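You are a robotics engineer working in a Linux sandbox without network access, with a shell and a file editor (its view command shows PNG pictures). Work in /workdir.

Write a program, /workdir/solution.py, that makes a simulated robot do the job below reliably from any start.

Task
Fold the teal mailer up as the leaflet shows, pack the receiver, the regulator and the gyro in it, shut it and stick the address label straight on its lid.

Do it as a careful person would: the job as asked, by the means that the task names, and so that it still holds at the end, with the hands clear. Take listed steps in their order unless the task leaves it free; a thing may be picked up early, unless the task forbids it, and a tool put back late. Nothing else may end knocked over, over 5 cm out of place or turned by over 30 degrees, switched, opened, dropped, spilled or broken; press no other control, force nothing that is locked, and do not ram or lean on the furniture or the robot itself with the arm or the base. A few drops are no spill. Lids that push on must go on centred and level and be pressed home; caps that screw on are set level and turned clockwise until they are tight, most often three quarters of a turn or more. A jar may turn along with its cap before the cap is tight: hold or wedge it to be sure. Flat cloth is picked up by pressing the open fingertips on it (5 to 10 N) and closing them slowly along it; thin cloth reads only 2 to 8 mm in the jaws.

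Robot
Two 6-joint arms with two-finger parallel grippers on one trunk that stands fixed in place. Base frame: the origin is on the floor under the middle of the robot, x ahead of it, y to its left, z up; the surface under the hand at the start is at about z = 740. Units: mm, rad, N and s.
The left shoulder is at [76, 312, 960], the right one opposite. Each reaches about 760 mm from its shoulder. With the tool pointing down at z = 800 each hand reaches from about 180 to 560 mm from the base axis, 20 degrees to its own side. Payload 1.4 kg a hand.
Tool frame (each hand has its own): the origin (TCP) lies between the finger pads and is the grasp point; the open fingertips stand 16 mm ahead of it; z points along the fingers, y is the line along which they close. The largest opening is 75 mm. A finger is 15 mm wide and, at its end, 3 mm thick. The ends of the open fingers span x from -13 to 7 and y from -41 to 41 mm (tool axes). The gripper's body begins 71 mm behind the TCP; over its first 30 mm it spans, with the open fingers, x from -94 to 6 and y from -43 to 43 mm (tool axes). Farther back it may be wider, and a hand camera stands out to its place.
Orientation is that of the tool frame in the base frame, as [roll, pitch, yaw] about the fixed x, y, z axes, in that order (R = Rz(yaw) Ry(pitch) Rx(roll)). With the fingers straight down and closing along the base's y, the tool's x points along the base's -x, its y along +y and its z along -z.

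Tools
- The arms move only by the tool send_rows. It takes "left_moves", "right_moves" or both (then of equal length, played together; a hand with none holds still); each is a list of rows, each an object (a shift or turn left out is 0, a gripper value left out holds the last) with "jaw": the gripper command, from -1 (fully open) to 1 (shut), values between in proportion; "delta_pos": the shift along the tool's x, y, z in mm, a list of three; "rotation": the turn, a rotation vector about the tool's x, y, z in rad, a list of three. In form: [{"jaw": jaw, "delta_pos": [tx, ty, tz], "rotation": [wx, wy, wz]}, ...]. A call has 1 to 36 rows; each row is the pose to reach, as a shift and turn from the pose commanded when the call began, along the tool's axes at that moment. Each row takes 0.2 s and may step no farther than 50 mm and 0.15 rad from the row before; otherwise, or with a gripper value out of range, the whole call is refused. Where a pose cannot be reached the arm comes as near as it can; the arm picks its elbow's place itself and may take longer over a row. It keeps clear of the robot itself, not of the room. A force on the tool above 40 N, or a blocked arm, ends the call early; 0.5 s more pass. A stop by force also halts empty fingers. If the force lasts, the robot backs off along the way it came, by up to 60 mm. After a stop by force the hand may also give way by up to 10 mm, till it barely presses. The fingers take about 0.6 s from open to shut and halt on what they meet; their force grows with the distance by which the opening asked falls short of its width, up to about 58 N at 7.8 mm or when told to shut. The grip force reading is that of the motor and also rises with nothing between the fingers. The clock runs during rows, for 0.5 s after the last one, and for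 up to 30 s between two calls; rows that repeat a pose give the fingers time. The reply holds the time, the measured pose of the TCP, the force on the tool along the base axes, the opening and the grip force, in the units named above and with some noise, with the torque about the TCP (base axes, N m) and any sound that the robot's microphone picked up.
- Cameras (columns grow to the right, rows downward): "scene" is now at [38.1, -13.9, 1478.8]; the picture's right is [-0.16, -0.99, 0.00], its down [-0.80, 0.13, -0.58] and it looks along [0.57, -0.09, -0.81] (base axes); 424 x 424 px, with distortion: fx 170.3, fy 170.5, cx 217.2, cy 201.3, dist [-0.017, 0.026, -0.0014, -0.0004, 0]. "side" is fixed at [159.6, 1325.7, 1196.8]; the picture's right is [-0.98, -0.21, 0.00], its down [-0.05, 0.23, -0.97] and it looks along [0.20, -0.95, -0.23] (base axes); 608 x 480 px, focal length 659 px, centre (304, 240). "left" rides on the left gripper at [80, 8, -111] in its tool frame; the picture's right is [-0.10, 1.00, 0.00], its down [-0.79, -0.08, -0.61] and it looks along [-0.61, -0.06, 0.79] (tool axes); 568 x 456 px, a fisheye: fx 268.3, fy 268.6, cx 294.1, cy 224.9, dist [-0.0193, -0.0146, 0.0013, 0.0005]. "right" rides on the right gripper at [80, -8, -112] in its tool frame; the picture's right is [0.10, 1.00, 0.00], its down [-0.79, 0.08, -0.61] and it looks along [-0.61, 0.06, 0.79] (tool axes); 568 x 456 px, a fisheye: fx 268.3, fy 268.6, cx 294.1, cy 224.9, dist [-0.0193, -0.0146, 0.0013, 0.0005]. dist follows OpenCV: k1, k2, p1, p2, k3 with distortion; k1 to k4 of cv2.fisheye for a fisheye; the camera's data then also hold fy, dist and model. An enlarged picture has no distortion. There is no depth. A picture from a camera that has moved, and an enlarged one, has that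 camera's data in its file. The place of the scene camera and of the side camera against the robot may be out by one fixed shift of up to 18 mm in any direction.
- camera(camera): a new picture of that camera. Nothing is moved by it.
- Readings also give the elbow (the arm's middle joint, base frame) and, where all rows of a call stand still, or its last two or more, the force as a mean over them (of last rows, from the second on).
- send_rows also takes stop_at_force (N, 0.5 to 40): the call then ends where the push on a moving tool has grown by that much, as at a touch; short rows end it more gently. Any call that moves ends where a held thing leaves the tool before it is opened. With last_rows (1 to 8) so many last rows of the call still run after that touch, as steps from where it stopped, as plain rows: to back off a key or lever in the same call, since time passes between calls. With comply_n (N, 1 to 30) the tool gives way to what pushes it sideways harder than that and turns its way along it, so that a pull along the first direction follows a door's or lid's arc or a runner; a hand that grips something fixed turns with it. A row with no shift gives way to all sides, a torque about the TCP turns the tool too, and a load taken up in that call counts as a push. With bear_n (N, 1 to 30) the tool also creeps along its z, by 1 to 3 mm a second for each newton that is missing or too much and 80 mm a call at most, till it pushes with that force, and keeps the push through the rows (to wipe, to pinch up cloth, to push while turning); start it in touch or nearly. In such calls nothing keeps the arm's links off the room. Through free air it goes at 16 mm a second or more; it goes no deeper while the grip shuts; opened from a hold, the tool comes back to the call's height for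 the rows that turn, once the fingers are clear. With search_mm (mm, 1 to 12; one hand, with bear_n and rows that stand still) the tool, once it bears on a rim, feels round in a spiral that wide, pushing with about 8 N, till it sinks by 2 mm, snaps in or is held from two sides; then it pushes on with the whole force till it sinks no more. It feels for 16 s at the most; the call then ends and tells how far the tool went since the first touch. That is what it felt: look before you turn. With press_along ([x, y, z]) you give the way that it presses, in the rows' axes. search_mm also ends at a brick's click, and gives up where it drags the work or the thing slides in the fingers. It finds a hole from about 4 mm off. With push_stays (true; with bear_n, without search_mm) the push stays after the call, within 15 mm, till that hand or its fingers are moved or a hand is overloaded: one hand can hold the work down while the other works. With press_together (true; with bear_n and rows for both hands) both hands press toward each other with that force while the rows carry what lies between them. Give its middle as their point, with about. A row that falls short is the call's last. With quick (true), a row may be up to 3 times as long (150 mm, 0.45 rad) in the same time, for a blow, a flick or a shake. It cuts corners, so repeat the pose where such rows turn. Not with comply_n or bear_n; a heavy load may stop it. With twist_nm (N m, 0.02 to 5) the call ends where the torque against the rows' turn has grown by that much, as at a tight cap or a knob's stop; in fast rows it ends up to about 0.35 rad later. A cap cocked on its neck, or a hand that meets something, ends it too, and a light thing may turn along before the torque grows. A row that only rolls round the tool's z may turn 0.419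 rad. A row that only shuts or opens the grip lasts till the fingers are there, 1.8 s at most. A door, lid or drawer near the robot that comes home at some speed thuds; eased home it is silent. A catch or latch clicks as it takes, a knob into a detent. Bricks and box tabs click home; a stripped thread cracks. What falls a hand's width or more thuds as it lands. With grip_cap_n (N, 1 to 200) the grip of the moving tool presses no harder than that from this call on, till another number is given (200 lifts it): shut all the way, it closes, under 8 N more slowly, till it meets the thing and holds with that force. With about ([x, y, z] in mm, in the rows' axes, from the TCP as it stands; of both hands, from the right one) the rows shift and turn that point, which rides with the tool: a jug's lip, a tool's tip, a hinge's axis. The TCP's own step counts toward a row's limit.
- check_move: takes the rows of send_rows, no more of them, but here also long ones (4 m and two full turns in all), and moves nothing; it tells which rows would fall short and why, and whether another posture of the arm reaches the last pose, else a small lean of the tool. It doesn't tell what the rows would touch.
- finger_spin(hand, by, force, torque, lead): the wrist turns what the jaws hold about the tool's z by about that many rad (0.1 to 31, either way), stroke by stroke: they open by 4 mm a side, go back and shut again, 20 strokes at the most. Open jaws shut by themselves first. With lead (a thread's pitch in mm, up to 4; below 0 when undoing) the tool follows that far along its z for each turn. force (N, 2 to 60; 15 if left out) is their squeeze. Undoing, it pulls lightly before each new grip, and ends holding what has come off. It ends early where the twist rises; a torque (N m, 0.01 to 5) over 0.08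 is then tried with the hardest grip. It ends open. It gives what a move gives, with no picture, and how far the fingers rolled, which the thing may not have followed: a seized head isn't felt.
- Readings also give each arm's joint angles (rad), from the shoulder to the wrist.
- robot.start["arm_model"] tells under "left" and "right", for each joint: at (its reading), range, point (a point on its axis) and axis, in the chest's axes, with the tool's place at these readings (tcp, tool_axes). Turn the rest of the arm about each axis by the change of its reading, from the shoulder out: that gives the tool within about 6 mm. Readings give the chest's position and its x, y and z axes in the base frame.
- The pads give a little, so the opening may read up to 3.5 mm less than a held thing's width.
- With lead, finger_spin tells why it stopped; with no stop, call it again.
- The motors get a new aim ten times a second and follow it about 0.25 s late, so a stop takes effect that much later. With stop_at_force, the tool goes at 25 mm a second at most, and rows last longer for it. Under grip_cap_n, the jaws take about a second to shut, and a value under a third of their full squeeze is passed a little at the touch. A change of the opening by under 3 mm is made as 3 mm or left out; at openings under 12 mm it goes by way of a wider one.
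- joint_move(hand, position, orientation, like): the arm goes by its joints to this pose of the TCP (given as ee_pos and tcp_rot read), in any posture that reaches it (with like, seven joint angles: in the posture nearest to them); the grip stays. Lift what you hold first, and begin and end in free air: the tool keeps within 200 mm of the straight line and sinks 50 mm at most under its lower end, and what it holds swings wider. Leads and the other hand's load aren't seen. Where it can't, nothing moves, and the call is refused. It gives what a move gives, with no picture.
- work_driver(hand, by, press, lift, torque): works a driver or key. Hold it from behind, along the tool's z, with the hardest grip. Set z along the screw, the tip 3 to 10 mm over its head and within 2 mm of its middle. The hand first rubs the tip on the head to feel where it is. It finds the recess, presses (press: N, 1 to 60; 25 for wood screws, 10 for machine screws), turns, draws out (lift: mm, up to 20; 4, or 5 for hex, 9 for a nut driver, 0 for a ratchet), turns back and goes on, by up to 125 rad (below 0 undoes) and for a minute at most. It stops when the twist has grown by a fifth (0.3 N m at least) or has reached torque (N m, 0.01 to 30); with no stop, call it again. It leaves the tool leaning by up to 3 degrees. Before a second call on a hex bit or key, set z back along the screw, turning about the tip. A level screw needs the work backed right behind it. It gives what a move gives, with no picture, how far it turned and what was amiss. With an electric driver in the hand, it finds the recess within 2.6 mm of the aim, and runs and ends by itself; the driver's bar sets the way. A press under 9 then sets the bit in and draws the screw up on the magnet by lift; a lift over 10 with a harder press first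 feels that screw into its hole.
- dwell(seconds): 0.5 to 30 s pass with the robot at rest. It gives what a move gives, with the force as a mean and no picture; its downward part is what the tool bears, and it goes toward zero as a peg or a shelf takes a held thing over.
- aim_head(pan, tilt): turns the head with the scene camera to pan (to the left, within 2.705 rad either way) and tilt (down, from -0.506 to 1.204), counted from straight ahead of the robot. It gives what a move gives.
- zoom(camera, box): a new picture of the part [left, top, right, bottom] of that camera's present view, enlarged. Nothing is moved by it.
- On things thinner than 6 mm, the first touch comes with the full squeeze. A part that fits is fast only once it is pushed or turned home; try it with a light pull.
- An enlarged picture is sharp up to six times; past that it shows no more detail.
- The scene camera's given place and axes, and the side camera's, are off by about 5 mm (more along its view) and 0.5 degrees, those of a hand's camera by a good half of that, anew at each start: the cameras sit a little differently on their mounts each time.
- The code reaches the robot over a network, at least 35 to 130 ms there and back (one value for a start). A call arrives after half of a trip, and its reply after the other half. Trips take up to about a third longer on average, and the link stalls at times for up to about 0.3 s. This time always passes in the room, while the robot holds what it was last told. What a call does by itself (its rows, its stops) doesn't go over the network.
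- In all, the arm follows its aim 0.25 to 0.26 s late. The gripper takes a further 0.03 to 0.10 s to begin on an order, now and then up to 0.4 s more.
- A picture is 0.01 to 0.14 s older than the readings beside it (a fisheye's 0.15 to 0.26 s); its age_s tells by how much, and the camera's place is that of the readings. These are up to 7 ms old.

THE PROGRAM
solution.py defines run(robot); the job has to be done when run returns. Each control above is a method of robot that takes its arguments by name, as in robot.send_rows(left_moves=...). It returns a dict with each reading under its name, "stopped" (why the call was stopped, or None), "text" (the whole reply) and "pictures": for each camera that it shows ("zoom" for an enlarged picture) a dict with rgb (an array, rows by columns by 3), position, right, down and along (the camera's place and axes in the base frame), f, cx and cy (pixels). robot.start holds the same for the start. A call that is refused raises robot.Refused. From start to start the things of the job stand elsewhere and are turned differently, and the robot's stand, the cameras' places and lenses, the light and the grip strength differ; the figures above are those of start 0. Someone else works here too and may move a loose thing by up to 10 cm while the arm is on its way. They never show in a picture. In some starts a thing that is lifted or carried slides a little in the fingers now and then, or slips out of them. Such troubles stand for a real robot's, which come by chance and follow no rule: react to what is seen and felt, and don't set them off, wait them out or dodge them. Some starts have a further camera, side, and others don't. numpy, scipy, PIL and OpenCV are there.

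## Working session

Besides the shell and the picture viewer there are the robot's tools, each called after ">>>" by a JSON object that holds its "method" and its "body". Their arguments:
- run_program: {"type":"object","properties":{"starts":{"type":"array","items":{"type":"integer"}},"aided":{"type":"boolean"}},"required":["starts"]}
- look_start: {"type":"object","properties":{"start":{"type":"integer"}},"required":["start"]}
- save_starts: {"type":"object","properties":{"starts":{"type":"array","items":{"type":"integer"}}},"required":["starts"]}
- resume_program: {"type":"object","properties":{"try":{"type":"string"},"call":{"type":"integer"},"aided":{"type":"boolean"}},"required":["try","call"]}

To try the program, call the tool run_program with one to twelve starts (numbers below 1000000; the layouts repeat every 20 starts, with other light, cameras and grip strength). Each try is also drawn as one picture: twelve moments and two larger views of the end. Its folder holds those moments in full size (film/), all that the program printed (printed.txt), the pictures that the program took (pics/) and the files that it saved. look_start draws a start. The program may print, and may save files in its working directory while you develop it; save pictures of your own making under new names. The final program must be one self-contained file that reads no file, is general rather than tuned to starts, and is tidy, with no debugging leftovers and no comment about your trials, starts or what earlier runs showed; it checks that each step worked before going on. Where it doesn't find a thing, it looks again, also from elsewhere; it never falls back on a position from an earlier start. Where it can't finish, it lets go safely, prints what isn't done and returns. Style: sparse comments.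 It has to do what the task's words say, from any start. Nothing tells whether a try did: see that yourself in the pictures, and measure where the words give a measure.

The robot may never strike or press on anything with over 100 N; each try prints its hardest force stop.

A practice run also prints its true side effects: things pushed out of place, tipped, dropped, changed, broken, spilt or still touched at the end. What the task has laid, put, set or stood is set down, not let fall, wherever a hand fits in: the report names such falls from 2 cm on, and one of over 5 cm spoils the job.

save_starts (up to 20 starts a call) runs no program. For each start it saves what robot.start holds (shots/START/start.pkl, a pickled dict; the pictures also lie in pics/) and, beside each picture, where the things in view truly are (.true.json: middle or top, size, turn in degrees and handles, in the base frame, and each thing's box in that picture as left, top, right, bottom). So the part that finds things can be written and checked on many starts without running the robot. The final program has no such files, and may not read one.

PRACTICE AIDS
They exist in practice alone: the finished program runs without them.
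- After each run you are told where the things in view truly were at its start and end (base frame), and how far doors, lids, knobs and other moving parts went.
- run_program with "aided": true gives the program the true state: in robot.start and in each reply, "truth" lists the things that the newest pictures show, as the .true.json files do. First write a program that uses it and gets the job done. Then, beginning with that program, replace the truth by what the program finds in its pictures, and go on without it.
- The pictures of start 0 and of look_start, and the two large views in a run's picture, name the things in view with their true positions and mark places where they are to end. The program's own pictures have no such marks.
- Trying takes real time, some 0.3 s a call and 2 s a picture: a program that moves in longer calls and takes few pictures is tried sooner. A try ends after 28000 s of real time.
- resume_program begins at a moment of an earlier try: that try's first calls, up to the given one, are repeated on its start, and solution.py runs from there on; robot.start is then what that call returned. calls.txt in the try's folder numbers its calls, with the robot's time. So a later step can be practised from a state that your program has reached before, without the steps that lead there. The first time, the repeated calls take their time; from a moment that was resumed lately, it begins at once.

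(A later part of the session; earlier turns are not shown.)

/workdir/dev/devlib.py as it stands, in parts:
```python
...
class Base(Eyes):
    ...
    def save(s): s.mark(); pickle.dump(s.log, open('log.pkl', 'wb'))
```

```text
truly, at the start (base frame, mm): teal mailer middle [356.0, -23.0, 741.0], turned -76.0 degrees; receiver middle [542.0, 322.0, 752.0], turned -159.0 degrees; teal mailer inside top [360.0, -22.0, 743.0], turned -76.0 degrees; regulator middle [512.0, 390.0, 753.0], turned -152.0 degrees; gyro middle [572.0, 253.0, 752.0], turned -150.0 degrees; address label middle [371.0, -451.0, 815.0], turned -122.0 degrees; sunscreen middle [315.0, 535.0, 781.0], turned -100.0 degrees; stopwatch middle [314.0, 616.0, 748.0], turned -75.0 degrees; teal mailer front wall middle [271.0, -45.0, 741.0], turned to 0.0 degrees (shut 90.0, open 0.0); teal mailer right front ear middle [300.0, -156.0, 741.0], turned to -0.0 degrees (shut 90.0, open 0.0); teal mailer right outer wall middle [386.0, -145.0, 741.0], turned to -0.0 degrees (shut 90.0, open 0.0); teal mailer right wall top middle [394.0, -179.0, 741.0], turned to 0.0 degrees (shut 90.0, open 0.0); field tray middle [445.0, 580.0, 755.0], turned 0.0 degrees; teal mailer right inner wall middle [403.0, -212.0, 741.0], turned to 0.0 degrees (shut 90.0, open 0.0); teal mailer back wall middle [441.0, -2.0, 741.0], turned to -0.0 degrees (shut 90.0, open 0.0); teal mailer right back ear middle [468.0, -114.0, 741.0], turned to 0.0 degrees (shut 90.0, open 0.0)
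truly, at the end (base frame, mm): teal mailer middle [377.0, -10.0, 741.0], turned -90.0 degrees; receiver middle [370.0, -9.0, 751.0], turned 178.0 degrees; teal mailer inside top [381.0, -10.0, 743.0], turned -90.0 degrees; regulator middle [371.0, 41.0, 752.0], turned 180.0 degrees; gyro middle [369.0, -59.0, 751.0], turned 180.0 degrees; address label middle [381.0, -12.0, 804.0], turned -88.0 degrees; sunscreen middle [315.0, 535.0, 781.0], turned -100.0 degrees; label feeder middle [412.0, -477.0, 777.0], turned -122.0 degrees; stopwatch middle [314.0, 616.0, 748.0], turned -75.0 degrees; field tray middle [445.0, 580.0, 755.0], turned 0.0 degrees; teal mailer right wall top middle [377.0, -100.0, 804.0], turned to 90.9 degrees (shut 90.0, open 0.0); teal mailer right front ear middle [346.0, -100.0, 772.0], turned to 89.5 degrees (shut 90.0, open 0.0); teal mailer left wall top middle [378.0, 80.0, 804.0], turned to 92.8 degrees (shut 90.0, open 0.0); teal mailer right outer wall middle [377.0, -104.0, 773.0], turned to 89.6 degrees (shut 90.0, open 0.0); teal mailer left front ear middle [346.0, 80.0, 772.0], turned to 89.9 degrees (shut 90.0, open 0.0); teal mailer right inner wall middle [377.0, -97.0, 773.0], turned to 88.4 degrees (shut 90.0, open 0.0)
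truly, parts that move: teal mailer front wall turns from 90 (shut) to 0 (open) degrees: 0 at the start, 0 to 136.8 on the way, 89.4 at the end; teal mailer right front ear turns from 90 (shut) to 0 (open) degrees: -0 at the start, -4.1 to 171 on the way, 89.5 at the end; teal mailer right outer wall turns from 90 (shut) to 0 (open) degrees: -0 at the start, -0 to 90.6 on the way, 89.6 at the end; teal mailer right wall top turns from 90 (shut) to 0 (open) degrees: 0 at the start, 0 to 98.8 on the way, 90.9 at the end; teal mailer right inner wall turns from 90 (shut) to 0 (open) degrees: 0 at the start, 0 to 100.6 on the way, 88.4 at the end; teal mailer back wall turns from 90 (shut) to 0 (open) degrees: -0 at the start, -0 to 147.7 on the way, 91 at the end; teal mailer right back ear turns from 90 (shut) to 0 (open) degrees: 0 at the start, -26.7 to 164.7 on the way, 89.5 at the end; teal mailer left inner wall turns from 90 (shut) to 0 (open) degrees: 0 at the start, 0 to 105.9 on the way, 86.6 at the end
The mailer is folded, packed, shut and labelled.

start 71: the program ran to its end; ended at 785 s after 350 calls; force stops 0; side effects: none; picture: runs/113_start71/film.png
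truly, at the start (base frame, mm): teal mailer middle [333.0, 47.0, 741.0], turned -114.0 degrees; receiver middle [554.0, 412.0, 752.0], turned -102.0 degrees; teal mailer inside top [337.0, 45.0, 743.0], turned -114.0 degrees; regulator middle [480.0, 424.0, 753.0], turned -95.0 degrees; gyro middle [628.0, 400.0, 752.0], turned -93.0 degrees; address label middle [359.0, -356.0, 815.0], turned -70.0 degrees; teal mailer right outer wall middle [282.0, -67.0, 741.0], turned to -0.0 degrees (shut 90.0, open 0.0); teal mailer right front ear middle [207.0, -22.0, 741.0], turned to -0.0 degrees (shut 90.0, open 0.0); teal mailer right wall top middle [268.0, -99.0, 741.0], turned to 0.0 degrees (shut 90.0, open 0.0); teal mailer front wall middle [253.0, 83.0, 741.0], turned to 0.0 degrees (shut 90.0, open 0.0); teal mailer right inner wall middle [254.0, -130.0, 741.0], turned to 0.0 degrees (shut 90.0, open 0.0); teal mailer right back ear middle [365.0, -94.0, 741.0], turned to 0.0 degrees (shut 90.0, open 0.0); teal mailer left front ear middle [302.0, 187.0, 741.0], turned to -0.0 degrees (shut 90.0, open 0.0); teal mailer left inner wall middle [413.0, 224.0, 741.0], turned to 0.0 degrees (shut 90.0, open 0.0); teal mailer back wall middle [414.0, 11.0, 741.0], turned to -0.0 degrees (shut 90.0, open 0.0); teal mailer left wall top middle [399.0, 193.0, 741.0], turned to 0.0 degrees (shut 90.0, open 0.0)
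truly, at the end (base frame, mm): teal mailer middle [378.0, 17.0, 741.0], turned -85.0 degrees; receiver middle [370.0, 17.0, 751.0], turned -178.0 degrees; teal mailer inside top [382.0, 18.0, 743.0], turned -85.0 degrees; regulator middle [366.0, 67.0, 752.0], turned -177.0 degrees; gyro middle [363.0, -31.0, 751.0], turned -177.0 degrees; address label middle [377.0, 13.0, 804.0], turned -85.0 degrees; label feeder middle [404.0, -340.0, 777.0], turned -69.0 degrees; sunscreen middle [265.0, 635.0, 781.0], turned -100.0 degrees; teal mailer left wall top middle [370.0, 107.0, 804.0], turned to 92.8 degrees (shut 90.0, open 0.0); teal mailer left front ear middle [339.0, 105.0, 772.0], turned to 89.9 degrees (shut 90.0, open 0.0); teal mailer left outer wall middle [370.0, 111.0, 773.0], turned to 89.6 degrees (shut 90.0, open 0.0); teal mailer left inner wall middle [371.0, 103.0, 773.0], turned to 86.6 degrees (shut 90.0, open 0.0); teal mailer left lid wing middle [372.0, 96.0, 779.0], turned to 98.1 degrees (shut 90.0, open 0.0); stopwatch middle [264.0, 716.0, 748.0], turned -75.0 degrees; teal mailer left back ear middle [401.0, 110.0, 771.0], turned to 89.5 degrees (shut 90.0, open 0.0); teal mailer right wall top middle [385.0, -73.0, 804.0], turned to 92.5 degrees (shut 90.0, open 0.0)
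truly, parts that move: teal mailer right outer wall turns from 90 (shut) to 0 (open) degrees: -0 at the start, -0 to 90.6 on the way, 89.6 at the end; teal mailer right front ear turns from 90 (shut) to 0 (open) degrees: -0 at the start, -4.3 to 170.9 on the way, 89.5 at the end; teal mailer right wall top turns from 90 (shut) to 0 (open) degrees: 0 at the start, 0 to 98.7 on the way, 92.5 at the end; teal mailer front wall turns from 90 (shut) to 0 (open) degrees: 0 at the start, 0 to 136.9 on the way, 89.4 at the end; teal mailer right inner wall turns from 90 (shut) to 0 (open) degrees: 0 at the start, 0 to 109.1 on the way, 86.8 at the end; teal mailer right back ear turns from 90 (shut) to 0 (open) degrees: 0 at the start, -29.8 to 169.8 on the way, 89.5 at the end; teal mailer left front ear turns from 90 (shut) to 0 (open) degrees: -0 at the start, -4.3 to 171.5 on the way, 89.9 at the end; teal mailer left inner wall turns from 90 (shut) to 0 (open) degrees: 0 at the start, 0 to 108.2 on the way, 86.6 at the end
The mailer is folded, packed, shut and labelled.

start 77: the program ran to its end; ended at 916 s after 402 calls; force stops 0; side effects: none; picture: runs/113_start77/film.png
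truly, at the start (base frame, mm): teal mailer middle [348.0, -40.0, 741.0], turned -73.0 degrees; receiver middle [559.0, 240.0, 752.0], turned -84.0 degrees; teal mailer inside top [351.0, -39.0, 743.0], turned -73.0 degrees; regulator middle [485.0, 229.0, 753.0], turned -77.0 degrees; gyro middle [633.0, 252.0, 752.0], turned -75.0 degrees; address label middle [351.0, -458.0, 815.0], turned -88.0 degrees; teal mailer right front ear middle [298.0, -175.0, 741.0], turned to -0.0 degrees (shut 90.0, open 0.0); teal mailer front wall middle [264.0, -65.0, 741.0], turned to 0.0 degrees (shut 90.0, open 0.0); sunscreen middle [315.0, 535.0, 781.0], turned -100.0 degrees; teal mailer right outer wall middle [384.0, -160.0, 741.0], turned to -0.0 degrees (shut 90.0, open 0.0); teal mailer right wall top middle [394.0, -193.0, 741.0], turned to 0.0 degrees (shut 90.0, open 0.0); teal mailer right inner wall middle [404.0, -226.0, 741.0], turned to 0.0 degrees (shut 90.0, open 0.0); teal mailer right back ear middle [464.0, -125.0, 741.0], turned to 0.0 degrees (shut 90.0, open 0.0); teal mailer back wall middle [432.0, -14.0, 741.0], turned to -0.0 degrees (shut 90.0, open 0.0); stopwatch middle [314.0, 616.0, 748.0], turned -75.0 degrees; teal mailer left front ear middle [231.0, 45.0, 741.0], turned to -0.0 degrees (shut 90.0, open 0.0)
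truly, at the end (base frame, mm): teal mailer middle [358.0, -7.0, 741.0], turned -90.0 degrees; receiver middle [352.0, -8.0, 751.0], turned -6.0 degrees; teal mailer inside top [362.0, -7.0, 743.0], turned -90.0 degrees; regulator middle [357.0, 43.0, 752.0], turned -3.0 degrees; gyro middle [348.0, -57.0, 751.0], turned -5.0 degrees; address label middle [369.0, -8.0, 805.0], turned -88.0 degrees; sunscreen middle [315.0, 535.0, 781.0], turned -100.0 degrees; label feeder middle [399.0, -457.0, 777.0], turned -88.0 degrees; stopwatch middle [314.0, 616.0, 748.0], turned -75.0 degrees; field tray middle [445.0, 580.0, 755.0], turned 0.0 degrees; teal mailer right wall top middle [359.0, -97.0, 804.0], turned to 92.3 degrees (shut 90.0, open 0.0); teal mailer right front ear middle [327.0, -97.0, 772.0], turned to 89.5 degrees (shut 90.0, open 0.0); teal mailer left wall top middle [358.0, 84.0, 804.0], turned to 92.9 degrees (shut 90.0, open 0.0); teal mailer left front ear middle [327.0, 83.0, 772.0], turned to 89.7 degrees (shut 90.0, open 0.0); teal mailer right outer wall middle [359.0, -100.0, 773.0], turned to 89.6 degrees (shut 90.0, open 0.0); teal mailer right inner wall middle [359.0, -93.0, 773.0], turned to 87.1 degrees (shut 90.0, open 0.0)
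truly, parts that move: teal mailer right front ear turns from 90 (shut) to 0 (open) degrees: -0 at the start, -3.7 to 171.1 on the way, 89.5 at the end; teal mailer front wall turns from 90 (shut) to 0 (open) degrees: 0 at the start, 0 to 136.5 on the way, 89.4 at the end; teal mailer right outer wall turns from 90 (shut) to 0 (open) degrees: -0 at the start, -0 to 90.5 on the way, 89.6 at the end; teal mailer right wall top turns from 90 (shut) to 0 (open) degrees: 0 at the start, 0 to 98.1 on the way, 92.3 at the end; teal mailer right inner wall turns from 90 (shut) to 0 (open) degrees: 0 at the start, 0 to 109.7 on the way, 87.1 at the end; teal mailer right back ear turns from 90 (shut) to 0 (open) degrees: 0 at the start, -26.1 to 159.9 on the way, 89.5 at the end; teal mailer back wall turns from 90 (shut) to 0 (open) degrees: -0 at the start, -0 to 147.5 on the way, 91 at the end; teal mailer left front ear turns from 90 (shut) to 0 (open) degrees: -0 at the start, -3.7 to 164.7 on the way, 89.7 at the end
The mailer is folded, packed, shut and labelled.

start 78: the program ran to its end; ended at 786 s after 346 calls; force stops 0; side effects: none; picture: runs/113_start78/film.png
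truly, at the start (base frame, mm): teal mailer middle [311.0, -14.0, 741.0], turned -72.0 degrees; receiver middle [422.0, 374.0, 752.0], turned -10.0 degrees; teal mailer inside top [315.0, -13.0, 743.0], turned -72.0 degrees; regulator middle [412.0, 300.0, 753.0], turned -3.0 degrees; gyro middle [432.0, 449.0, 752.0], turned -1.0 degrees; address label middle [358.0, -368.0, 815.0], turned -70.0 degrees; label feeder middle [403.0, -351.0, 777.0], turned -70.0 degrees; teal mailer left inner wall middle [252.0, 171.0, 741.0], turned to 0.0 degrees (shut 90.0, open 0.0); spares tray middle [422.0, 374.0, 746.0], turned -7.0 degrees; teal mailer left wall top middle [263.0, 138.0, 741.0], turned to 0.0 degrees (shut 90.0, open 0.0); teal mailer left back ear middle [359.0, 122.0, 741.0], turned to 0.0 degrees (shut 90.0, open 0.0); teal mailer left outer wall middle [273.0, 105.0, 741.0], turned to -0.0 degrees (shut 90.0, open 0.0); teal mailer left lid wing middle [446.0, 139.0, 741.0], turned to 0.0 degrees (shut 90.0, open 0.0); teal mailer right inner wall middle [370.0, -199.0, 741.0], turned to 0.0 degrees (shut 90.0, open 0.0); teal mailer right wall top middle [359.0, -166.0, 741.0], turned to 0.0 degrees (shut 90.0, open 0.0); teal mailer left front ear middle [194.0, 69.0, 741.0], turned to -0.0 degrees (shut 90.0, open 0.0)
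truly, at the end (base frame, mm): teal mailer middle [376.0, 6.0, 741.0], turned -90.0 degrees; receiver middle [370.0, 6.0, 751.0], turned 0.0 degrees; teal mailer inside top [380.0, 6.0, 743.0], turned -90.0 degrees; regulator middle [373.0, 55.0, 752.0], turned 0.0 degrees; gyro middle [370.0, -41.0, 751.0], turned 1.0 degrees; address label middle [378.0, 3.0, 804.0], turned -91.0 degrees; label feeder middle [403.0, -352.0, 777.0], turned -69.0 degrees; sunscreen middle [265.0, 585.0, 781.0], turned -100.0 degrees; spares tray middle [423.0, 371.0, 746.0], turned -7.0 degrees; stopwatch middle [264.0, 666.0, 748.0], turned -75.0 degrees; field tray middle [395.0, 630.0, 755.0], turned 0.0 degrees; teal mailer left wall top middle [376.0, 96.0, 804.0], turned to 92.9 degrees (shut 90.0, open 0.0); teal mailer right wall top middle [376.0, -84.0, 804.0], turned to 92.5 degrees (shut 90.0, open 0.0); teal mailer left front ear middle [344.0, 96.0, 772.0], turned to 89.9 degrees (shut 90.0, open 0.0); teal mailer right front ear middle [345.0, -84.0, 772.0], turned to 89.5 degrees (shut 90.0, open 0.0); teal mailer left outer wall middle [376.0, 99.0, 773.0], turned to 89.6 degrees (shut 90.0, open 0.0)
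truly, parts that move: teal mailer left inner wall turns from 90 (shut) to 0 (open) degrees: 0 at the start, -0.3 to 109.5 on the way, 86.4 at the end; teal mailer left wall top turns from 90 (shut) to 0 (open) degrees: 0 at the start, -0.5 to 97.8 on the way, 92.9 at the end; teal mailer left back ear turns from 90 (shut) to 0 (open) degrees: 0 at the start, -10.8 to 151.2 on the way, 89.5 at the end; teal mailer left outer wall turns from 90 (shut) to 0 (open) degrees: -0 at the start, -0.3 to 90.7 on the way, 89.6 at the end; teal mailer left lid wing turns from 90 (shut) to 0 (open) degrees: 0 at the start, -30.2 to 172 on the way, 97.6 at the end; teal mailer right inner wall turns from 90 (shut) to 0 (open) degrees: 0 at the start, -0.1 to 110 on the way, 86.8 at the end; teal mailer right wall top turns from 90 (shut) to 0 (open) degrees: 0 at the start, 0 to 98.2 on the way, 92.5 at the end; teal mailer left front ear turns from 90 (shut) to 0 (open) degrees: -0 at the start, -3.6 to 169.9 on the way, 89.9 at the end
The mailer is folded, packed, shut and labelled.

start 79: the program ran to its end; ended at 789 s after 360 calls; force stops 0; side effects: none; picture: runs/113_start79/film.png
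truly, at the start (base frame, mm): teal mailer middle [281.0, 49.0, 741.0], turned -76.0 degrees; receiver middle [439.0, 394.0, 752.0], turned 28.0 degrees; teal mailer inside top [285.0, 50.0, 743.0], turned -76.0 degrees; regulator middle [477.0, 329.0, 753.0], turned 35.0 degrees; gyro middle [400.0, 458.0, 752.0], turned 37.0 degrees; address label middle [305.0, -338.0, 815.0], turned -80.0 degrees; sunscreen middle [215.0, 635.0, 781.0], turned -100.0 degrees; teal mailer front wall middle [196.0, 28.0, 741.0], turned to 0.0 degrees (shut 90.0, open 0.0); stopwatch middle [214.0, 716.0, 748.0], turned -75.0 degrees; teal mailer right outer wall middle [311.0, -73.0, 741.0], turned to -0.0 degrees (shut 90.0, open 0.0); teal mailer right front ear middle [224.0, -83.0, 741.0], turned to -0.0 degrees (shut 90.0, open 0.0); teal mailer back wall middle [367.0, 70.0, 741.0], turned to -0.0 degrees (shut 90.0, open 0.0); teal mailer right wall top middle [319.0, -106.0, 741.0], turned to 0.0 degrees (shut 90.0, open 0.0); field tray middle [345.0, 680.0, 755.0], turned 0.0 degrees; teal mailer right back ear middle [393.0, -42.0, 741.0], turned to 0.0 degrees (shut 90.0, open 0.0); teal mailer left outer wall middle [252.0, 170.0, 741.0], turned to -0.0 degrees (shut 90.0, open 0.0)
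truly, at the end (base frame, mm): teal mailer middle [374.0, 18.0, 741.0], turned -89.0 degrees; receiver middle [368.0, 18.0, 751.0], turned -1.0 degrees; teal mailer inside top [378.0, 18.0, 743.0], turned -89.0 degrees; regulator middle [368.0, 68.0, 752.0], turned 1.0 degrees; gyro middle [365.0, -31.0, 751.0], turned -1.0 degrees; address label middle [373.0, 18.0, 804.0], turned -91.0 degrees; label feeder middle [353.0, -330.0, 777.0], turned -80.0 degrees; spares tray middle [440.0, 393.0, 746.0], turned 31.0 degrees; sunscreen middle [215.0, 635.0, 781.0], turned -100.0 degrees; teal mailer left wall top middle [372.0, 109.0, 804.0], turned to 92.8 degrees (shut 90.0, open 0.0); teal mailer left front ear middle [340.0, 108.0, 772.0], turned to 89.9 degrees (shut 90.0, open 0.0); teal mailer left outer wall middle [372.0, 112.0, 773.0], turned to 89.6 degrees (shut 90.0, open 0.0); teal mailer left inner wall middle [372.0, 105.0, 773.0], turned to 86.5 degrees (shut 90.0, open 0.0); teal mailer left lid wing middle [373.0, 98.0, 779.0], turned to 95.9 degrees (shut 90.0, open 0.0); field tray middle [345.0, 680.0, 755.0], turned 0.0 degrees; teal mailer left back ear middle [402.0, 109.0, 771.0], turned to 89.5 degrees (shut 90.0, open 0.0)
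truly, parts that move: teal mailer front wall turns from 90 (shut) to 0 (open) degrees: 0 at the start, 0 to 136.2 on the way, 89.3 at the end; teal mailer right outer wall turns from 90 (shut) to 0 (open) degrees: -0 at the start, -0 to 90.6 on the way, 89.6 at the end; teal mailer right front ear turns from 90 (shut) to 0 (open) degrees: -0 at the start, -3.3 to 171.5 on the way, 89.5 at the end; teal mailer back wall turns from 90 (shut) to 0 (open) degrees: -0 at the start, -0.1 to 147.8 on the way, 91 at the end; teal mailer right wall top turns from 90 (shut) to 0 (open) degrees: 0 at the start, 0 to 98.8 on the way, 84.1 at the end; teal mailer right back ear turns from 90 (shut) to 0 (open) degrees: 0 at the start, -27.3 to 168.4 on the way, 89.5 at the end; teal mailer left outer wall turns from 90 (shut) to 0 (open) degrees: -0 at the start, -0.1 to 90.7 on the way, 89.6 at the end; teal mailer left inner wall turns from 90 (shut) to 0 (open) degrees: 0 at the start, 0 to 110.1 on the way, 86.5 at the end
The mailer is folded, packed, shut and labelled.

start 61: the program ran to its end; ended at 805 s after 350 calls; force stops 0; side effects: none; picture: runs/113_start61/film.png
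truly, at the start (base frame, mm): teal mailer middle [237.0, 4.0, 741.0], turned -77.0 degrees; receiver middle [443.0, 393.0, 752.0], turned 61.0 degrees; teal mailer inside top [241.0, 5.0, 743.0], turned -77.0 degrees; regulator middle [510.0, 360.0, 753.0], turned 68.0 degrees; gyro middle [376.0, 426.0, 752.0], turned 70.0 degrees; address label middle [278.0, -338.0, 815.0], turned -98.0 degrees; teal mailer back wall middle [323.0, 23.0, 741.0], turned to -0.0 degrees (shut 90.0, open 0.0); teal mailer right outer wall middle [264.0, -118.0, 741.0], turned to -0.0 degrees (shut 90.0, open 0.0); teal mailer right back ear middle [346.0, -89.0, 741.0], turned to 0.0 degrees (shut 90.0, open 0.0); teal mailer front wall middle [151.0, -15.0, 741.0], turned to -0.0 degrees (shut 90.0, open 0.0); teal mailer right wall top middle [271.0, -152.0, 741.0], turned to 0.0 degrees (shut 90.0, open 0.0); teal mailer right front ear middle [177.0, -127.0, 741.0], turned to -0.0 degrees (shut 90.0, open 0.0); teal mailer lid middle [407.0, 42.0, 741.0], turned to -0.0 degrees (shut 90.0, open 0.0); teal mailer left back ear middle [296.0, 135.0, 741.0], turned to 0.0 degrees (shut 90.0, open 0.0); teal mailer left outer wall middle [209.0, 126.0, 741.0], turned to -0.0 degrees (shut 90.0, open 0.0); teal mailer right lid wing middle [430.0, -60.0, 741.0], turned to 0.0 degrees (shut 90.0, open 0.0)
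truly, at the end (base frame, mm): teal mailer middle [390.0, -1.0, 741.0], turned -86.0 degrees; receiver middle [383.0, 0.0, 751.0], turned 4.0 degrees; teal mailer inside top [394.0, 0.0, 743.0], turned -86.0 degrees; regulator middle [379.0, 51.0, 752.0], turned 5.0 degrees; gyro middle [385.0, -50.0, 751.0], turned 4.0 degrees; address label middle [389.0, -9.0, 804.0], turned -84.0 degrees; label feeder middle [326.0, -346.0, 777.0], turned -98.0 degrees; spares tray middle [443.0, 394.0, 746.0], turned 64.0 degrees; sunscreen middle [215.0, 635.0, 781.0], turned -100.0 degrees; teal mailer left wall top middle [384.0, 89.0, 804.0], turned to 92.9 degrees (shut 90.0, open 0.0); field tray middle [345.0, 680.0, 755.0], turned 0.0 degrees; teal mailer right wall top middle [396.0, -91.0, 804.0], turned to 92.5 degrees (shut 90.0, open 0.0); teal mailer right front ear middle [364.0, -93.0, 772.0], turned to 89.5 degrees (shut 90.0, open 0.0); teal mailer left front ear middle [352.0, 87.0, 772.0], turned to 89.9 degrees (shut 90.0, open 0.0); stopwatch middle [214.0, 716.0, 748.0], turned -75.0 degrees; teal mailer left outer wall middle [384.0, 93.0, 773.0], turned to 89.6 degrees (shut 90.0, open 0.0)
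truly, parts that move: teal mailer back wall turns from 90 (shut) to 0 (open) degrees: -0 at the start, -0.1 to 149.4 on the way, 91 at the end; teal mailer right outer wall turns from 90 (shut) to 0 (open) degrees: -0 at the start, -0 to 90.7 on the way, 89.6 at the end; teal mailer right back ear turns from 90 (shut) to 0 (open) degrees: 0 at the start, -31.7 to 172 on the way, 89.6 at the end; teal mailer front wall turns from 90 (shut) to 0 (open) degrees: -0 at the start, -0 to 136.5 on the way, 89.3 at the end; teal mailer right wall top turns from 90 (shut) to 0 (open) degrees: 0 at the start, 0 to 98.5 on the way, 92.5 at the end; teal mailer right front ear turns from 90 (shut) to 0 (open) degrees: -0 at the start, -3.6 to 171.2 on the way, 89.5 at the end; teal mailer lid turns from 90 (shut) to 0 (open) degrees: -0 at the start, -13.5 to 91.4 on the way, 91.4 at the end; teal mailer left back ear turns from 90 (shut) to 0 (open) degrees: 0 at the start, -13.7 to 152.1 on the way, 89.5 at the end
The mailer is folded, packed, shut and labelled.

start 66: the program ran to its end; ended at 757 s after 344 calls; force stops 0; side effects: none; picture: runs/113_start66/film.png
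truly, at the start (base frame, mm): teal mailer middle [279.0, -43.0, 741.0], turned -100.0 degrees; receiver middle [565.0, 332.0, 752.0], turned 102.0 degrees; teal mailer inside top [282.0, -44.0, 743.0], turned -100.0 degrees; regulator middle [637.0, 352.0, 753.0], turned 109.0 degrees; gyro middle [493.0, 312.0, 752.0], turned 111.0 degrees; address label middle [318.0, -404.0, 815.0], turned -58.0 degrees; sunscreen middle [265.0, 585.0, 781.0], turned -100.0 degrees; teal mailer front wall middle [192.0, -27.0, 741.0], turned to -0.0 degrees (shut 90.0, open 0.0); stopwatch middle [264.0, 666.0, 748.0], turned -75.0 degrees; teal mailer back wall middle [365.0, -59.0, 741.0], turned to -0.0 degrees (shut 90.0, open 0.0); teal mailer right outer wall middle [256.0, -166.0, 741.0], turned to -0.0 degrees (shut 90.0, open 0.0); field tray middle [395.0, 630.0, 755.0], turned 0.0 degrees; teal mailer right front ear middle [172.0, -140.0, 741.0], turned to -0.0 degrees (shut 90.0, open 0.0); teal mailer left outer wall middle [301.0, 80.0, 741.0], turned to -0.0 degrees (shut 90.0, open 0.0); teal mailer right back ear middle [343.0, -172.0, 741.0], turned to 0.0 degrees (shut 90.0, open 0.0); teal mailer right wall top middle [250.0, -200.0, 741.0], turned to 0.0 degrees (shut 90.0, open 0.0)
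truly, at the end (base frame, mm): teal mailer middle [375.0, -9.0, 741.0], turned -91.0 degrees; receiver middle [374.0, -7.0, 751.0], turned 177.0 degrees; teal mailer inside top [379.0, -9.0, 743.0], turned -91.0 degrees; regulator middle [372.0, 41.0, 752.0], turned 178.0 degrees; gyro middle [367.0, -56.0, 751.0], turned 176.0 degrees; address label middle [375.0, -12.0, 804.0], turned -92.0 degrees; label feeder middle [358.0, -378.0, 777.0], turned -57.0 degrees; sunscreen middle [265.0, 585.0, 781.0], turned -100.0 degrees; stopwatch middle [264.0, 666.0, 748.0], turned -75.0 degrees; teal mailer right wall top middle [372.0, -99.0, 805.0], turned to 87.6 degrees (shut 90.0, open 0.0); field tray middle [395.0, 630.0, 755.0], turned 0.0 degrees; teal mailer right front ear middle [340.0, -98.0, 772.0], turned to 89.5 degrees (shut 90.0, open 0.0); teal mailer right outer wall middle [372.0, -102.0, 773.0], turned to 89.6 degrees (shut 90.0, open 0.0); teal mailer right inner wall middle [372.0, -95.0, 774.0], turned to 91.7 degrees (shut 90.0, open 0.0); teal mailer right lid wing middle [374.0, -88.0, 779.0], turned to 97.9 degrees (shut 90.0, open 0.0); teal mailer left wall top middle [377.0, 81.0, 804.0], turned to 92.7 degrees (shut 90.0, open 0.0)
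truly, parts that move: teal mailer front wall turns from 90 (shut) to 0 (open) degrees: -0 at the start, -0 to 137 on the way, 89.4 at the end; teal mailer back wall turns from 90 (shut) to 0 (open) degrees: -0 at the start, -0 to 147.9 on the way, 91 at the end; teal mailer right outer wall turns from 90 (shut) to 0 (open) degrees: -0 at the start, -0 to 90.6 on the way, 89.6 at the end; teal mailer right front ear turns from 90 (shut) to 0 (open) degrees: -0 at the start, -4.4 to 169.9 on the way, 89.5 at the end; teal mailer left outer wall turns from 90 (shut) to 0 (open) degrees: -0 at the start, -0.3 to 90.7 on the way, 89.6 at the end; teal mailer right back ear turns from 90 (shut) to 0 (open) degrees: 0 at the start, -27.3 to 165.9 on the way, 89.5 at the end; teal mailer right wall top turns from 90 (shut) to 0 (open) degrees: 0 at the start, -0.1 to 98.2 on the way, 87.6 at the end; teal mailer right inner wall turns from 90 (shut) to 0 (open) degrees: 0 at the start, -0.1 to 109 on the way, 91.7 at the end
The mailer is folded, packed, shut and labelled.

start 63: the program ran to its end; ended at 779 s after 344 calls; force stops 0; side effects: none; picture: runs/113_start63/film.png
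truly, at the start (base frame, mm): teal mailer middle [259.0, 39.0, 741.0], turned -109.0 degrees; receiver middle [484.0, 353.0, 752.0], turned 71.0 degrees; teal mailer inside top [263.0, 38.0, 743.0], turned -109.0 degrees; regulator middle [556.0, 332.0, 753.0], turned 78.0 degrees; gyro middle [412.0, 373.0, 752.0], turned 80.0 degrees; address label middle [272.0, -309.0, 815.0], turned -116.0 degrees; teal mailer back wall middle [343.0, 10.0, 741.0], turned to -0.0 degrees (shut 90.0, open 0.0); teal mailer right outer wall middle [218.0, -79.0, 741.0], turned to -0.0 degrees (shut 90.0, open 0.0); teal mailer front wall middle [177.0, 68.0, 741.0], turned to 0.0 degrees (shut 90.0, open 0.0); teal mailer right back ear middle [304.0, -98.0, 741.0], turned to 0.0 degrees (shut 90.0, open 0.0); teal mailer left inner wall middle [323.0, 223.0, 741.0], turned to 0.0 degrees (shut 90.0, open 0.0); teal mailer right wall top middle [207.0, -112.0, 741.0], turned to 0.0 degrees (shut 90.0, open 0.0); teal mailer right front ear middle [140.0, -41.0, 741.0], turned to -0.0 degrees (shut 90.0, open 0.0); teal mailer left outer wall middle [301.0, 157.0, 741.0], turned to -0.0 degrees (shut 90.0, open 0.0); teal mailer left back ear middle [379.0, 119.0, 741.0], turned to 0.0 degrees (shut 90.0, open 0.0); teal mailer lid middle [424.0, -18.0, 741.0], turned to -0.0 degrees (shut 90.0, open 0.0)
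truly, at the end (base frame, mm): teal mailer middle [376.0, 23.0, 741.0], turned -86.0 degrees; receiver middle [369.0, 24.0, 751.0], turned 2.0 degrees; teal mailer inside top [380.0, 23.0, 743.0], turned -86.0 degrees; regulator middle [370.0, 71.0, 752.0], turned 2.0 degrees; gyro middle [371.0, -24.0, 751.0], turned 1.0 degrees; address label middle [371.0, 12.0, 804.0], turned -90.0 degrees; label feeder middle [315.0, -330.0, 777.0], turned -116.0 degrees; sunscreen middle [215.0, 635.0, 781.0], turned -100.0 degrees; spares tray middle [485.0, 353.0, 746.0], turned 74.0 degrees; teal mailer left wall top middle [370.0, 113.0, 804.0], turned to 92.8 degrees (shut 90.0, open 0.0); teal mailer left front ear middle [338.0, 111.0, 772.0], turned to 90.0 degrees (shut 90.0, open 0.0); teal mailer left outer wall middle [370.0, 116.0, 773.0], turned to 89.6 degrees (shut 90.0, open 0.0); teal mailer left inner wall middle [370.0, 109.0, 773.0], turned to 86.5 degrees (shut 90.0, open 0.0); teal mailer left lid wing middle [372.0, 102.0, 779.0], turned to 97.9 degrees (shut 90.0, open 0.0); field tray middle [345.0, 680.0, 755.0], turned 0.0 degrees; teal mailer left back ear middle [401.0, 115.0, 771.0], turned to 89.5 degrees (shut 90.0, open 0.0)
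truly, parts that move: teal mailer back wall turns from 90 (shut) to 0 (open) degrees: -0 at the start, -0.1 to 148.5 on the way, 91 at the end; teal mailer right outer wall turns from 90 (shut) to 0 (open) degrees: -0 at the start, -0 to 90.6 on the way, 89.6 at the end; teal mailer front wall turns from 90 (shut) to 0 (open) degrees: 0 at the start, 0 to 136.7 on the way, 89.4 at the end; teal mailer right back ear turns from 90 (shut) to 0 (open) degrees: 0 at the start, -28.4 to 172 on the way, 89.6 at the end; teal mailer left inner wall turns from 90 (shut) to 0 (open) degrees: 0 at the start, 0 to 106.7 on the way, 86.5 at the end; teal mailer right wall top turns from 90 (shut) to 0 (open) degrees: 0 at the start, 0 to 98 on the way, 91.9 at the end; teal mailer right front ear turns from 90 (shut) to 0 (open) degrees: -0 at the start, -3.9 to 169 on the way, 89.5 at the end; teal mailer left outer wall turns from 90 (shut) to 0 (open) degrees: -0 at the start, -0.3 to 90.7 on the way, 89.6 at the end
The mailer is folded, packed, shut and labelled.

start 69: the program ran to its end; ended at 777 s after 352 calls; force stops 0; side effects: none; picture: runs/113_start69/film.png
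truly, at the start (base frame, mm): teal mailer middle [394.0, 142.0, 741.0], turned -101.0 degrees; receiver middle [649.0, 411.0, 752.0], turned -37.0 degrees; teal mailer inside top [398.0, 141.0, 743.0], turned -101.0 degrees; regulator middle [607.0, 350.0, 753.0], turned -30.0 degrees; gyro middle [691.0, 473.0, 752.0], turned -28.0 degrees; address label middle [433.0, -299.0, 815.0], turned -89.0 degrees; teal mailer left front ear middle [332.0, 272.0, 741.0], turned to -0.0 degrees (shut 90.0, open 0.0); teal mailer right front ear middle [286.0, 46.0, 741.0], turned to -0.0 degrees (shut 90.0, open 0.0); teal mailer left wall top middle [426.0, 298.0, 741.0], turned to 0.0 degrees (shut 90.0, open 0.0); teal mailer left outer wall middle [419.0, 264.0, 741.0], turned to -0.0 degrees (shut 90.0, open 0.0); teal mailer right wall top middle [362.0, -15.0, 741.0], turned to 0.0 degrees (shut 90.0, open 0.0); teal mailer left inner wall middle [433.0, 332.0, 741.0], turned to 0.0 degrees (shut 90.0, open 0.0); teal mailer right inner wall middle [355.0, -49.0, 741.0], turned to 0.0 degrees (shut 90.0, open 0.0); teal mailer right outer wall middle [369.0, 19.0, 741.0], turned to -0.0 degrees (shut 90.0, open 0.0); teal mailer front wall middle [308.0, 159.0, 741.0], turned to 0.0 degrees (shut 90.0, open 0.0); teal mailer left back ear middle [502.0, 237.0, 741.0], turned to 0.0 degrees (shut 90.0, open 0.0)
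truly, at the end (base frame, mm): teal mailer middle [364.0, 46.0, 741.0], turned -92.0 degrees; receiver middle [352.0, 47.0, 751.0], turned -2.0 degrees; teal mailer inside top [368.0, 46.0, 743.0], turned -92.0 degrees; regulator middle [357.0, 98.0, 752.0], turned 0.0 degrees; gyro middle [348.0, -2.0, 751.0], turned -2.0 degrees; address label middle [364.0, 37.0, 804.0], turned -94.0 degrees; label feeder middle [481.0, -298.0, 777.0], turned -89.0 degrees; teal mailer left wall top middle [368.0, 136.0, 804.0], turned to 92.8 degrees (shut 90.0, open 0.0); teal mailer left front ear middle [336.0, 137.0, 772.0], turned to 89.8 degrees (shut 90.0, open 0.0); teal mailer left outer wall middle [368.0, 139.0, 773.0], turned to 89.6 degrees (shut 90.0, open 0.0); teal mailer left inner wall middle [367.0, 132.0, 773.0], turned to 86.5 degrees (shut 90.0, open 0.0); teal mailer left lid wing middle [368.0, 124.0, 779.0], turned to 98.2 degrees (shut 90.0, open 0.0); teal mailer left back ear middle [398.0, 135.0, 771.0], turned to 89.5 degrees (shut 90.0, open 0.0); teal mailer right wall top middle [360.0, -44.0, 804.0], turned to 92.2 degrees (shut 90.0, open 0.0); teal mailer front wall middle [307.0, 48.0, 773.0], turned to 89.3 degrees (shut 90.0, open 0.0); teal mailer tuck flap middle [310.0, 48.0, 772.0], turned to 88.3 degrees (shut 90.0, open 0.0)
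truly, parts that move: teal mailer left front ear turns from 90 (shut) to 0 (open) degrees: -0 at the start, -4.1 to 170.8 on the way, 89.8 at the end; teal mailer right front ear turns from 90 (shut) to 0 (open) degrees: -0 at the start, -4.1 to 169 on the way, 89.5 at the end; teal mailer left wall top turns from 90 (shut) to 0 (open) degrees: 0 at the start, -0.4 to 97.2 on the way, 92.8 at the end; teal mailer left outer wall turns from 90 (shut) to 0 (open) degrees: -0 at the start, -0.1 to 90.7 on the way, 89.6 at the end; teal mailer right wall top turns from 90 (shut) to 0 (open) degrees: 0 at the start, 0 to 98 on the way, 92.2 at the end; teal mailer left inner wall turns from 90 (shut) to 0 (open) degrees: 0 at the start, -0.1 to 110.8 on the way, 86.5 at the end; teal mailer right inner wall turns from 90 (shut) to 0 (open) degrees: 0 at the start, 0 to 105.7 on the way, 87.2 at the end; teal mailer right outer wall turns from 90 (shut) to 0 (open) degrees: -0 at the start, -0 to 90.6 on the way, 89.6 at the end
The mailer is folded, packed, shut and labelled.
```

```bash
cd /workdir; python3 - <<'E'
import glob
from PIL import Image, ImageDraw
fs=[sorted(glob.glob(f'runs/113_start{s}/pics/*zoom*.png'))[-1] for s in (62,65,68,70,71,77,78,79,61,66,63,69)]
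o=Image.new('RGB',(4*400,3*400))
for i,f in enumerate(fs):
    m=Image.open(f).convert('RGB').resize((400,400)); ImageDraw.Draw(m).text((3,3),f.split('/')[1],fill=(255,0,0)); o.paste(m,(i%4*400,i//4*400))
o.save('pics/a.png')
E
ls runs/113_start79 | head; ls runs/113_start79/pics | wc -l; head -c 600 runs/113_start79/calls.txt; grep -c . runs/113_start79/calls.txt; grep -n -i click runs/113_start79/calls.txt | cut -c1-200
```

```text
calls.txt
film
film.png
pics
printed.txt
solution.py
132
1 1.1 s aim_head
2 4.9 s send_rows
3 5.0 s camera
4 5.2 s zoom
5 8.1 s send_rows
6 9.2 s dwell
7 9.2 s camera
8 9.4 s camera
9 12.9 s send_rows
10 14.0 s dwell
11 14.0 s camera
12 14.4 s camera
13 17.1 s send_rows
14 18.2 s dwell
15 18.2 s camera
16 18.4 s camera
17 23.9 s send_rows
18 25.0 s dwell
19 25.1 s camera
20 25.2 s camera
21 27.6 s send_rows
22 28.7 s dwell
23 28.8 s camera
24 28.9 s camera
25 32.7 s send_rows
26 33.8 s dwell
27 33.9 s camera
28 34.0 s camera
29 35.9 s send_rows
30 37.0 s dwell
31 37.0 s camera
32 37.2 s camera
33 40.4 s send_rows
34 41.5 s dwell
35 41.5 s camera
36 360
```

View /workdir/pics/a.png

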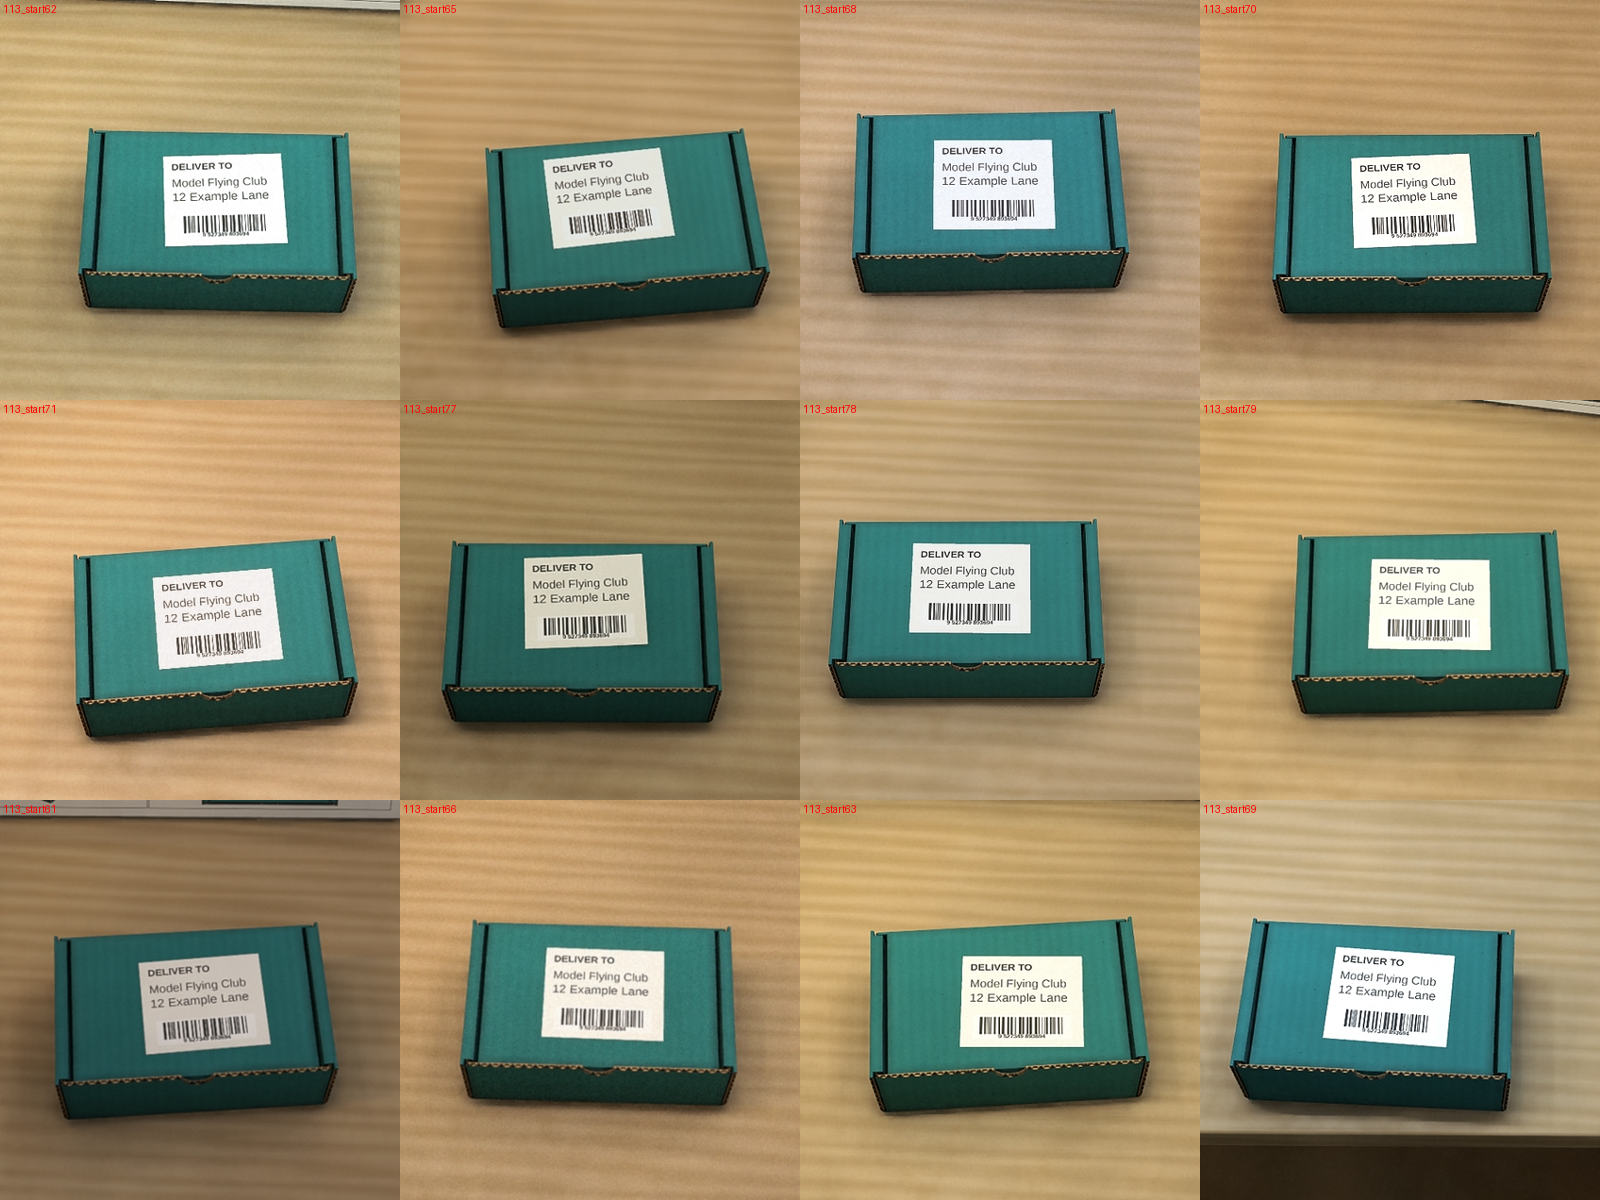

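```bash
cd /workdir; for s in 40 41 43 44 46 47 49 52 53 54 55 56; do echo "== $s"; sed -n '/STAGE 4/,/STAGE 5/p' runs/112_start$s/out.txt | grep -E 'shut|slid|let go|pressed|click' | sed -E 's/ (Lfe|Rfe|Lbe|Rbe|Lo|Lt|Li|F|B|L|T|Rw|Lw)=[-0-9]+//g; s/box [-0-9,]+ [-0-9]+//' | cut -c1-110; done | head -70
```

```text
== 40
[171] shut  r 84,-7,25 d 6,-3,-5 F 3,-3,4 w20  Ri=72 Ro=89 Rt=92
[172] shut  r 84,-6,25 d 6,-4,-5 F 3,-2,5 w19  Ri=75 Ro=89 Rt=90
[173] shut  r 85,-6,24 d 5,-4,-4 F 6,-3,7 w16  Ri=94 Ro=90 Rt=76
[174] shut  r 90,-6,24 d 0,-4,-4 F -1,-1,3 w9  Ri=105 Ro=90 Rt=75
[176]  ! heard: click, click
[176] slid  r 92,-8,12 d -2,-2,1 F 0,-1,15 w10  Ro=90 Ri=99 Rt=82
[178] let go  r 87,-9,78 d -1,1,0 F 0,-1,0  t1 Rt=82 Ri=97 Ro=90
[179] pressed  r 89,-12,62 d -3,6,4 F 0,0,25  Rt=94 Ri=86 Ro=90
== 41
[169] shut  r 88,-5,25 d 2,-5,-5 F -2,0,2 w9  t1 Ri=110 Ro=90 Rt=70
[171]  ! heard: click, click
[171] slid  r 88,-7,16 d 2,-3,-3 F -2,0,14 w10  Ri=100 Ro=90 Rt=81
[173] let go  r 86,-7,77 d 0,-1,1 F 2,-2,0  t1 Rt=82 Ri=98 Ro=90
[174] pressed  r 89,-10,60 d -3,4,6 F -1,-1,23  Rt=94 Ri=87 Ro=90
== 43
[171] shut  r 83,-6,25 d 7,-4,-5 F 4,-3,4 w20  Ri=72 Ro=89 Rt=92
[172] shut  r 83,-6,25 d 7,-4,-5 F 5,-1,8 w19  Ri=79 Ro=89 Rt=86
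[173] shut  r 84,-6,26 d 6,-4,-6 F 4,-2,5 w16  Ri=94 Ro=90 Rt=76
[174] shut  r 88,-6,25 d 2,-4,-5 F -1,0,3 w9  Ri=107 Ro=90 Rt=73
[176]  ! heard: click, click
[176] slid  r 90,-7,16 d 0,-3,-3 F 1,-1,15 w10  Ro=90 Ri=100 Rt=81
[178] let go  r 85,-9,77 d 1,1,1 F 3,-2,0  t2 Rt=82 Ri=98 Ro=90
[179] pressed  r 87,-9,63 d -1,3,3 F 0,0,22  Rt=94 Ri=86 Ro=90
== 44
[172] shut  r 87,-5,23 d 3,-5,-3 F -1,0,3 w9  t1 Ri=110 Ro=90 Rt=70
[174]  ! heard: click, click
[174] slid  r 88,-8,10 d 2,-2,3 F -1,2,10 w10  Ro=90 Ri=98 Rt=82
[176] let go  r 86,-9,76 d 0,1,2 F 1,0,1  t1 Rt=83 Ri=97 Ro=90
[177] pressed  r 87,-13,62 d -1,7,4 F 0,-1,24  Rt=94 Ri=86 Ro=90
== 46
[169] shut  r 89,-6,23 d 1,-4,-3 F -1,-1,3 w8  t1 Ri=107 Ro=90 Rt=74
[171]  ! heard: click, click
[171] slid  r 88,-10,12 d 2,0,1 F 0,0,14 w10  Ro=90 Ri=100 Rt=80
[173] let go  r 86,-8,76 d 0,0,2 F 1,-3,0  t1 Rt=81 Ri=98 Ro=90
[174] pressed  r 86,-13,61 d 0,7,5 F 0,0,23  Rt=94 Ri=86 Ro=90
== 47
[172] shut  r 83,-6,24 d 7,-4,-4 F 3,-2,5 w18  Ri=85 Ro=89 Rt=83
[173] shut  r 89,-5,24 d 1,-5,-4 F -1,-1,4 w9  t1 Ri=105 Ro=90 Rt=75
[175]  ! heard: click, click
[175] slid  r 90,-6,17 d 0,-4,-4 F 1,-1,17 w10  Ro=90 Ri=100 Rt=80
[177] let go  r 87,-9,76 d -1,1,2 F 2,-2,0  t1 Rt=81 Ri=98 Ro=90
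[178] pressed  r 88,-9,64 d -2,3,2 F 0,-2,24  Rt=94 Ri=86 Ro=90
== 49
[176] shut  r 82,-6,25 d 8,-4,-5 F 3,-1,4 w20  Ri=70 Ro=89 Rt=93
[177] shut  r 82,-6,25 d 8,-4,-5 F 4,-2,5 w19  Ri=73 Ro=89 Rt=91
[178] shut  r 88,-6,25 d 2,-4,-5 F -1,1,3 w9  t1 Ri=110 Ro=90 Rt=71
[180]  ! heard: click, click
[180] slid  r 89,-8,16 d 1,-2,-3 F -1,-1,17 w10  Ri=100 Ro=90 Rt=80
[182] let go  r 88,-8,76 d -2,0,2 F 2,-2,0  t1 Rt=81 Ri=98 Ro=90
[183] pressed  r 88,-11,60 d -2,5,6 F -1,0,23  Rt=95 Ri=86 Ro=90
== 52
[178] shut  r 84,-6,24 d 6,-4,-4 F 2,-1,6 w19  Ri=77 Ro=89 Rt=88
[179] shut  r 85,-6,24 d 5,-4,-4 F 3,-2,5 w19  Ri=80 Ro=89 Rt=86
[180] shut  r 89,-5,24 d 1,-5,-4 F -2,0,3 w9  t1 Ri=111 Ro=90 Rt=69
[182]  ! heard: click, click
[182] slid  r 92,-9,7 d -2,-1,6 F -1,2,10 w10  Ro=90 Ri=99 Rt=81
[184] let go  r 85,-7,78 d 1,-1,0 F 0,0,0  t1 Rt=82 Ri=97 Ro=90
[185] pressed  r 89,-10,62 d -3,4,4 F 1,0,23  Rt=94 Ri=86 Ro=90
== 53
[169] shut  r 83,-7,24 d 7,-3,-4 F 4,-1,5 w18  Ri=81 Ro=89 Rt=85
[170] shut  r 88,-6,25 d 2,-4,-5 F -1,-1,3 w9  t1 Ri=110 Ro=90 Rt=70
[172]  ! heard: click, click
[172] slid  r 89,-10,12 d 1,0,1 F -1,1,13 w10  Ro=90 Ri=99 Rt=82
[174] let go  r 86,-9,78 d 0,1,0 F 1,-2,1  t1 Rt=82 Ri=98 Ro=90
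[175] pressed  r 87,-14,60 d -1,8,6 F 0,1,22  Rt=95 Ri=86 Ro=90
== 54
[170] shut  r 89,-6,24 d 1,-4,-4 F -1,0,0 w9  t1 Ri=108 Ro=90 Rt=72
[172]  ! heard: click, click
[172] slid  r 89,-10,10 d 1,0,3 F -2,1,11 w10  Ro=90 Ri=100 Rt=80
```

```bash
cd /workdir; ./mont runs/113_start77 8 200 $(ls runs/113_start77/pics | grep -v '^000' | sed -n '40,200p' | grep zoom | sed 's/^/pics\//' | tr '\n' ' ')
```

```text
Traceback (most recent call last):
  File "/workdir/./mont", line 14, in <module>
    ims=[Image.open(f).convert('RGB') for f in fs]
         ~~~~~~~~~~^^^
PIL.UnidentifiedImageError: cannot identify image file 'runs/113_start77/pics/050_zoom.json'
```

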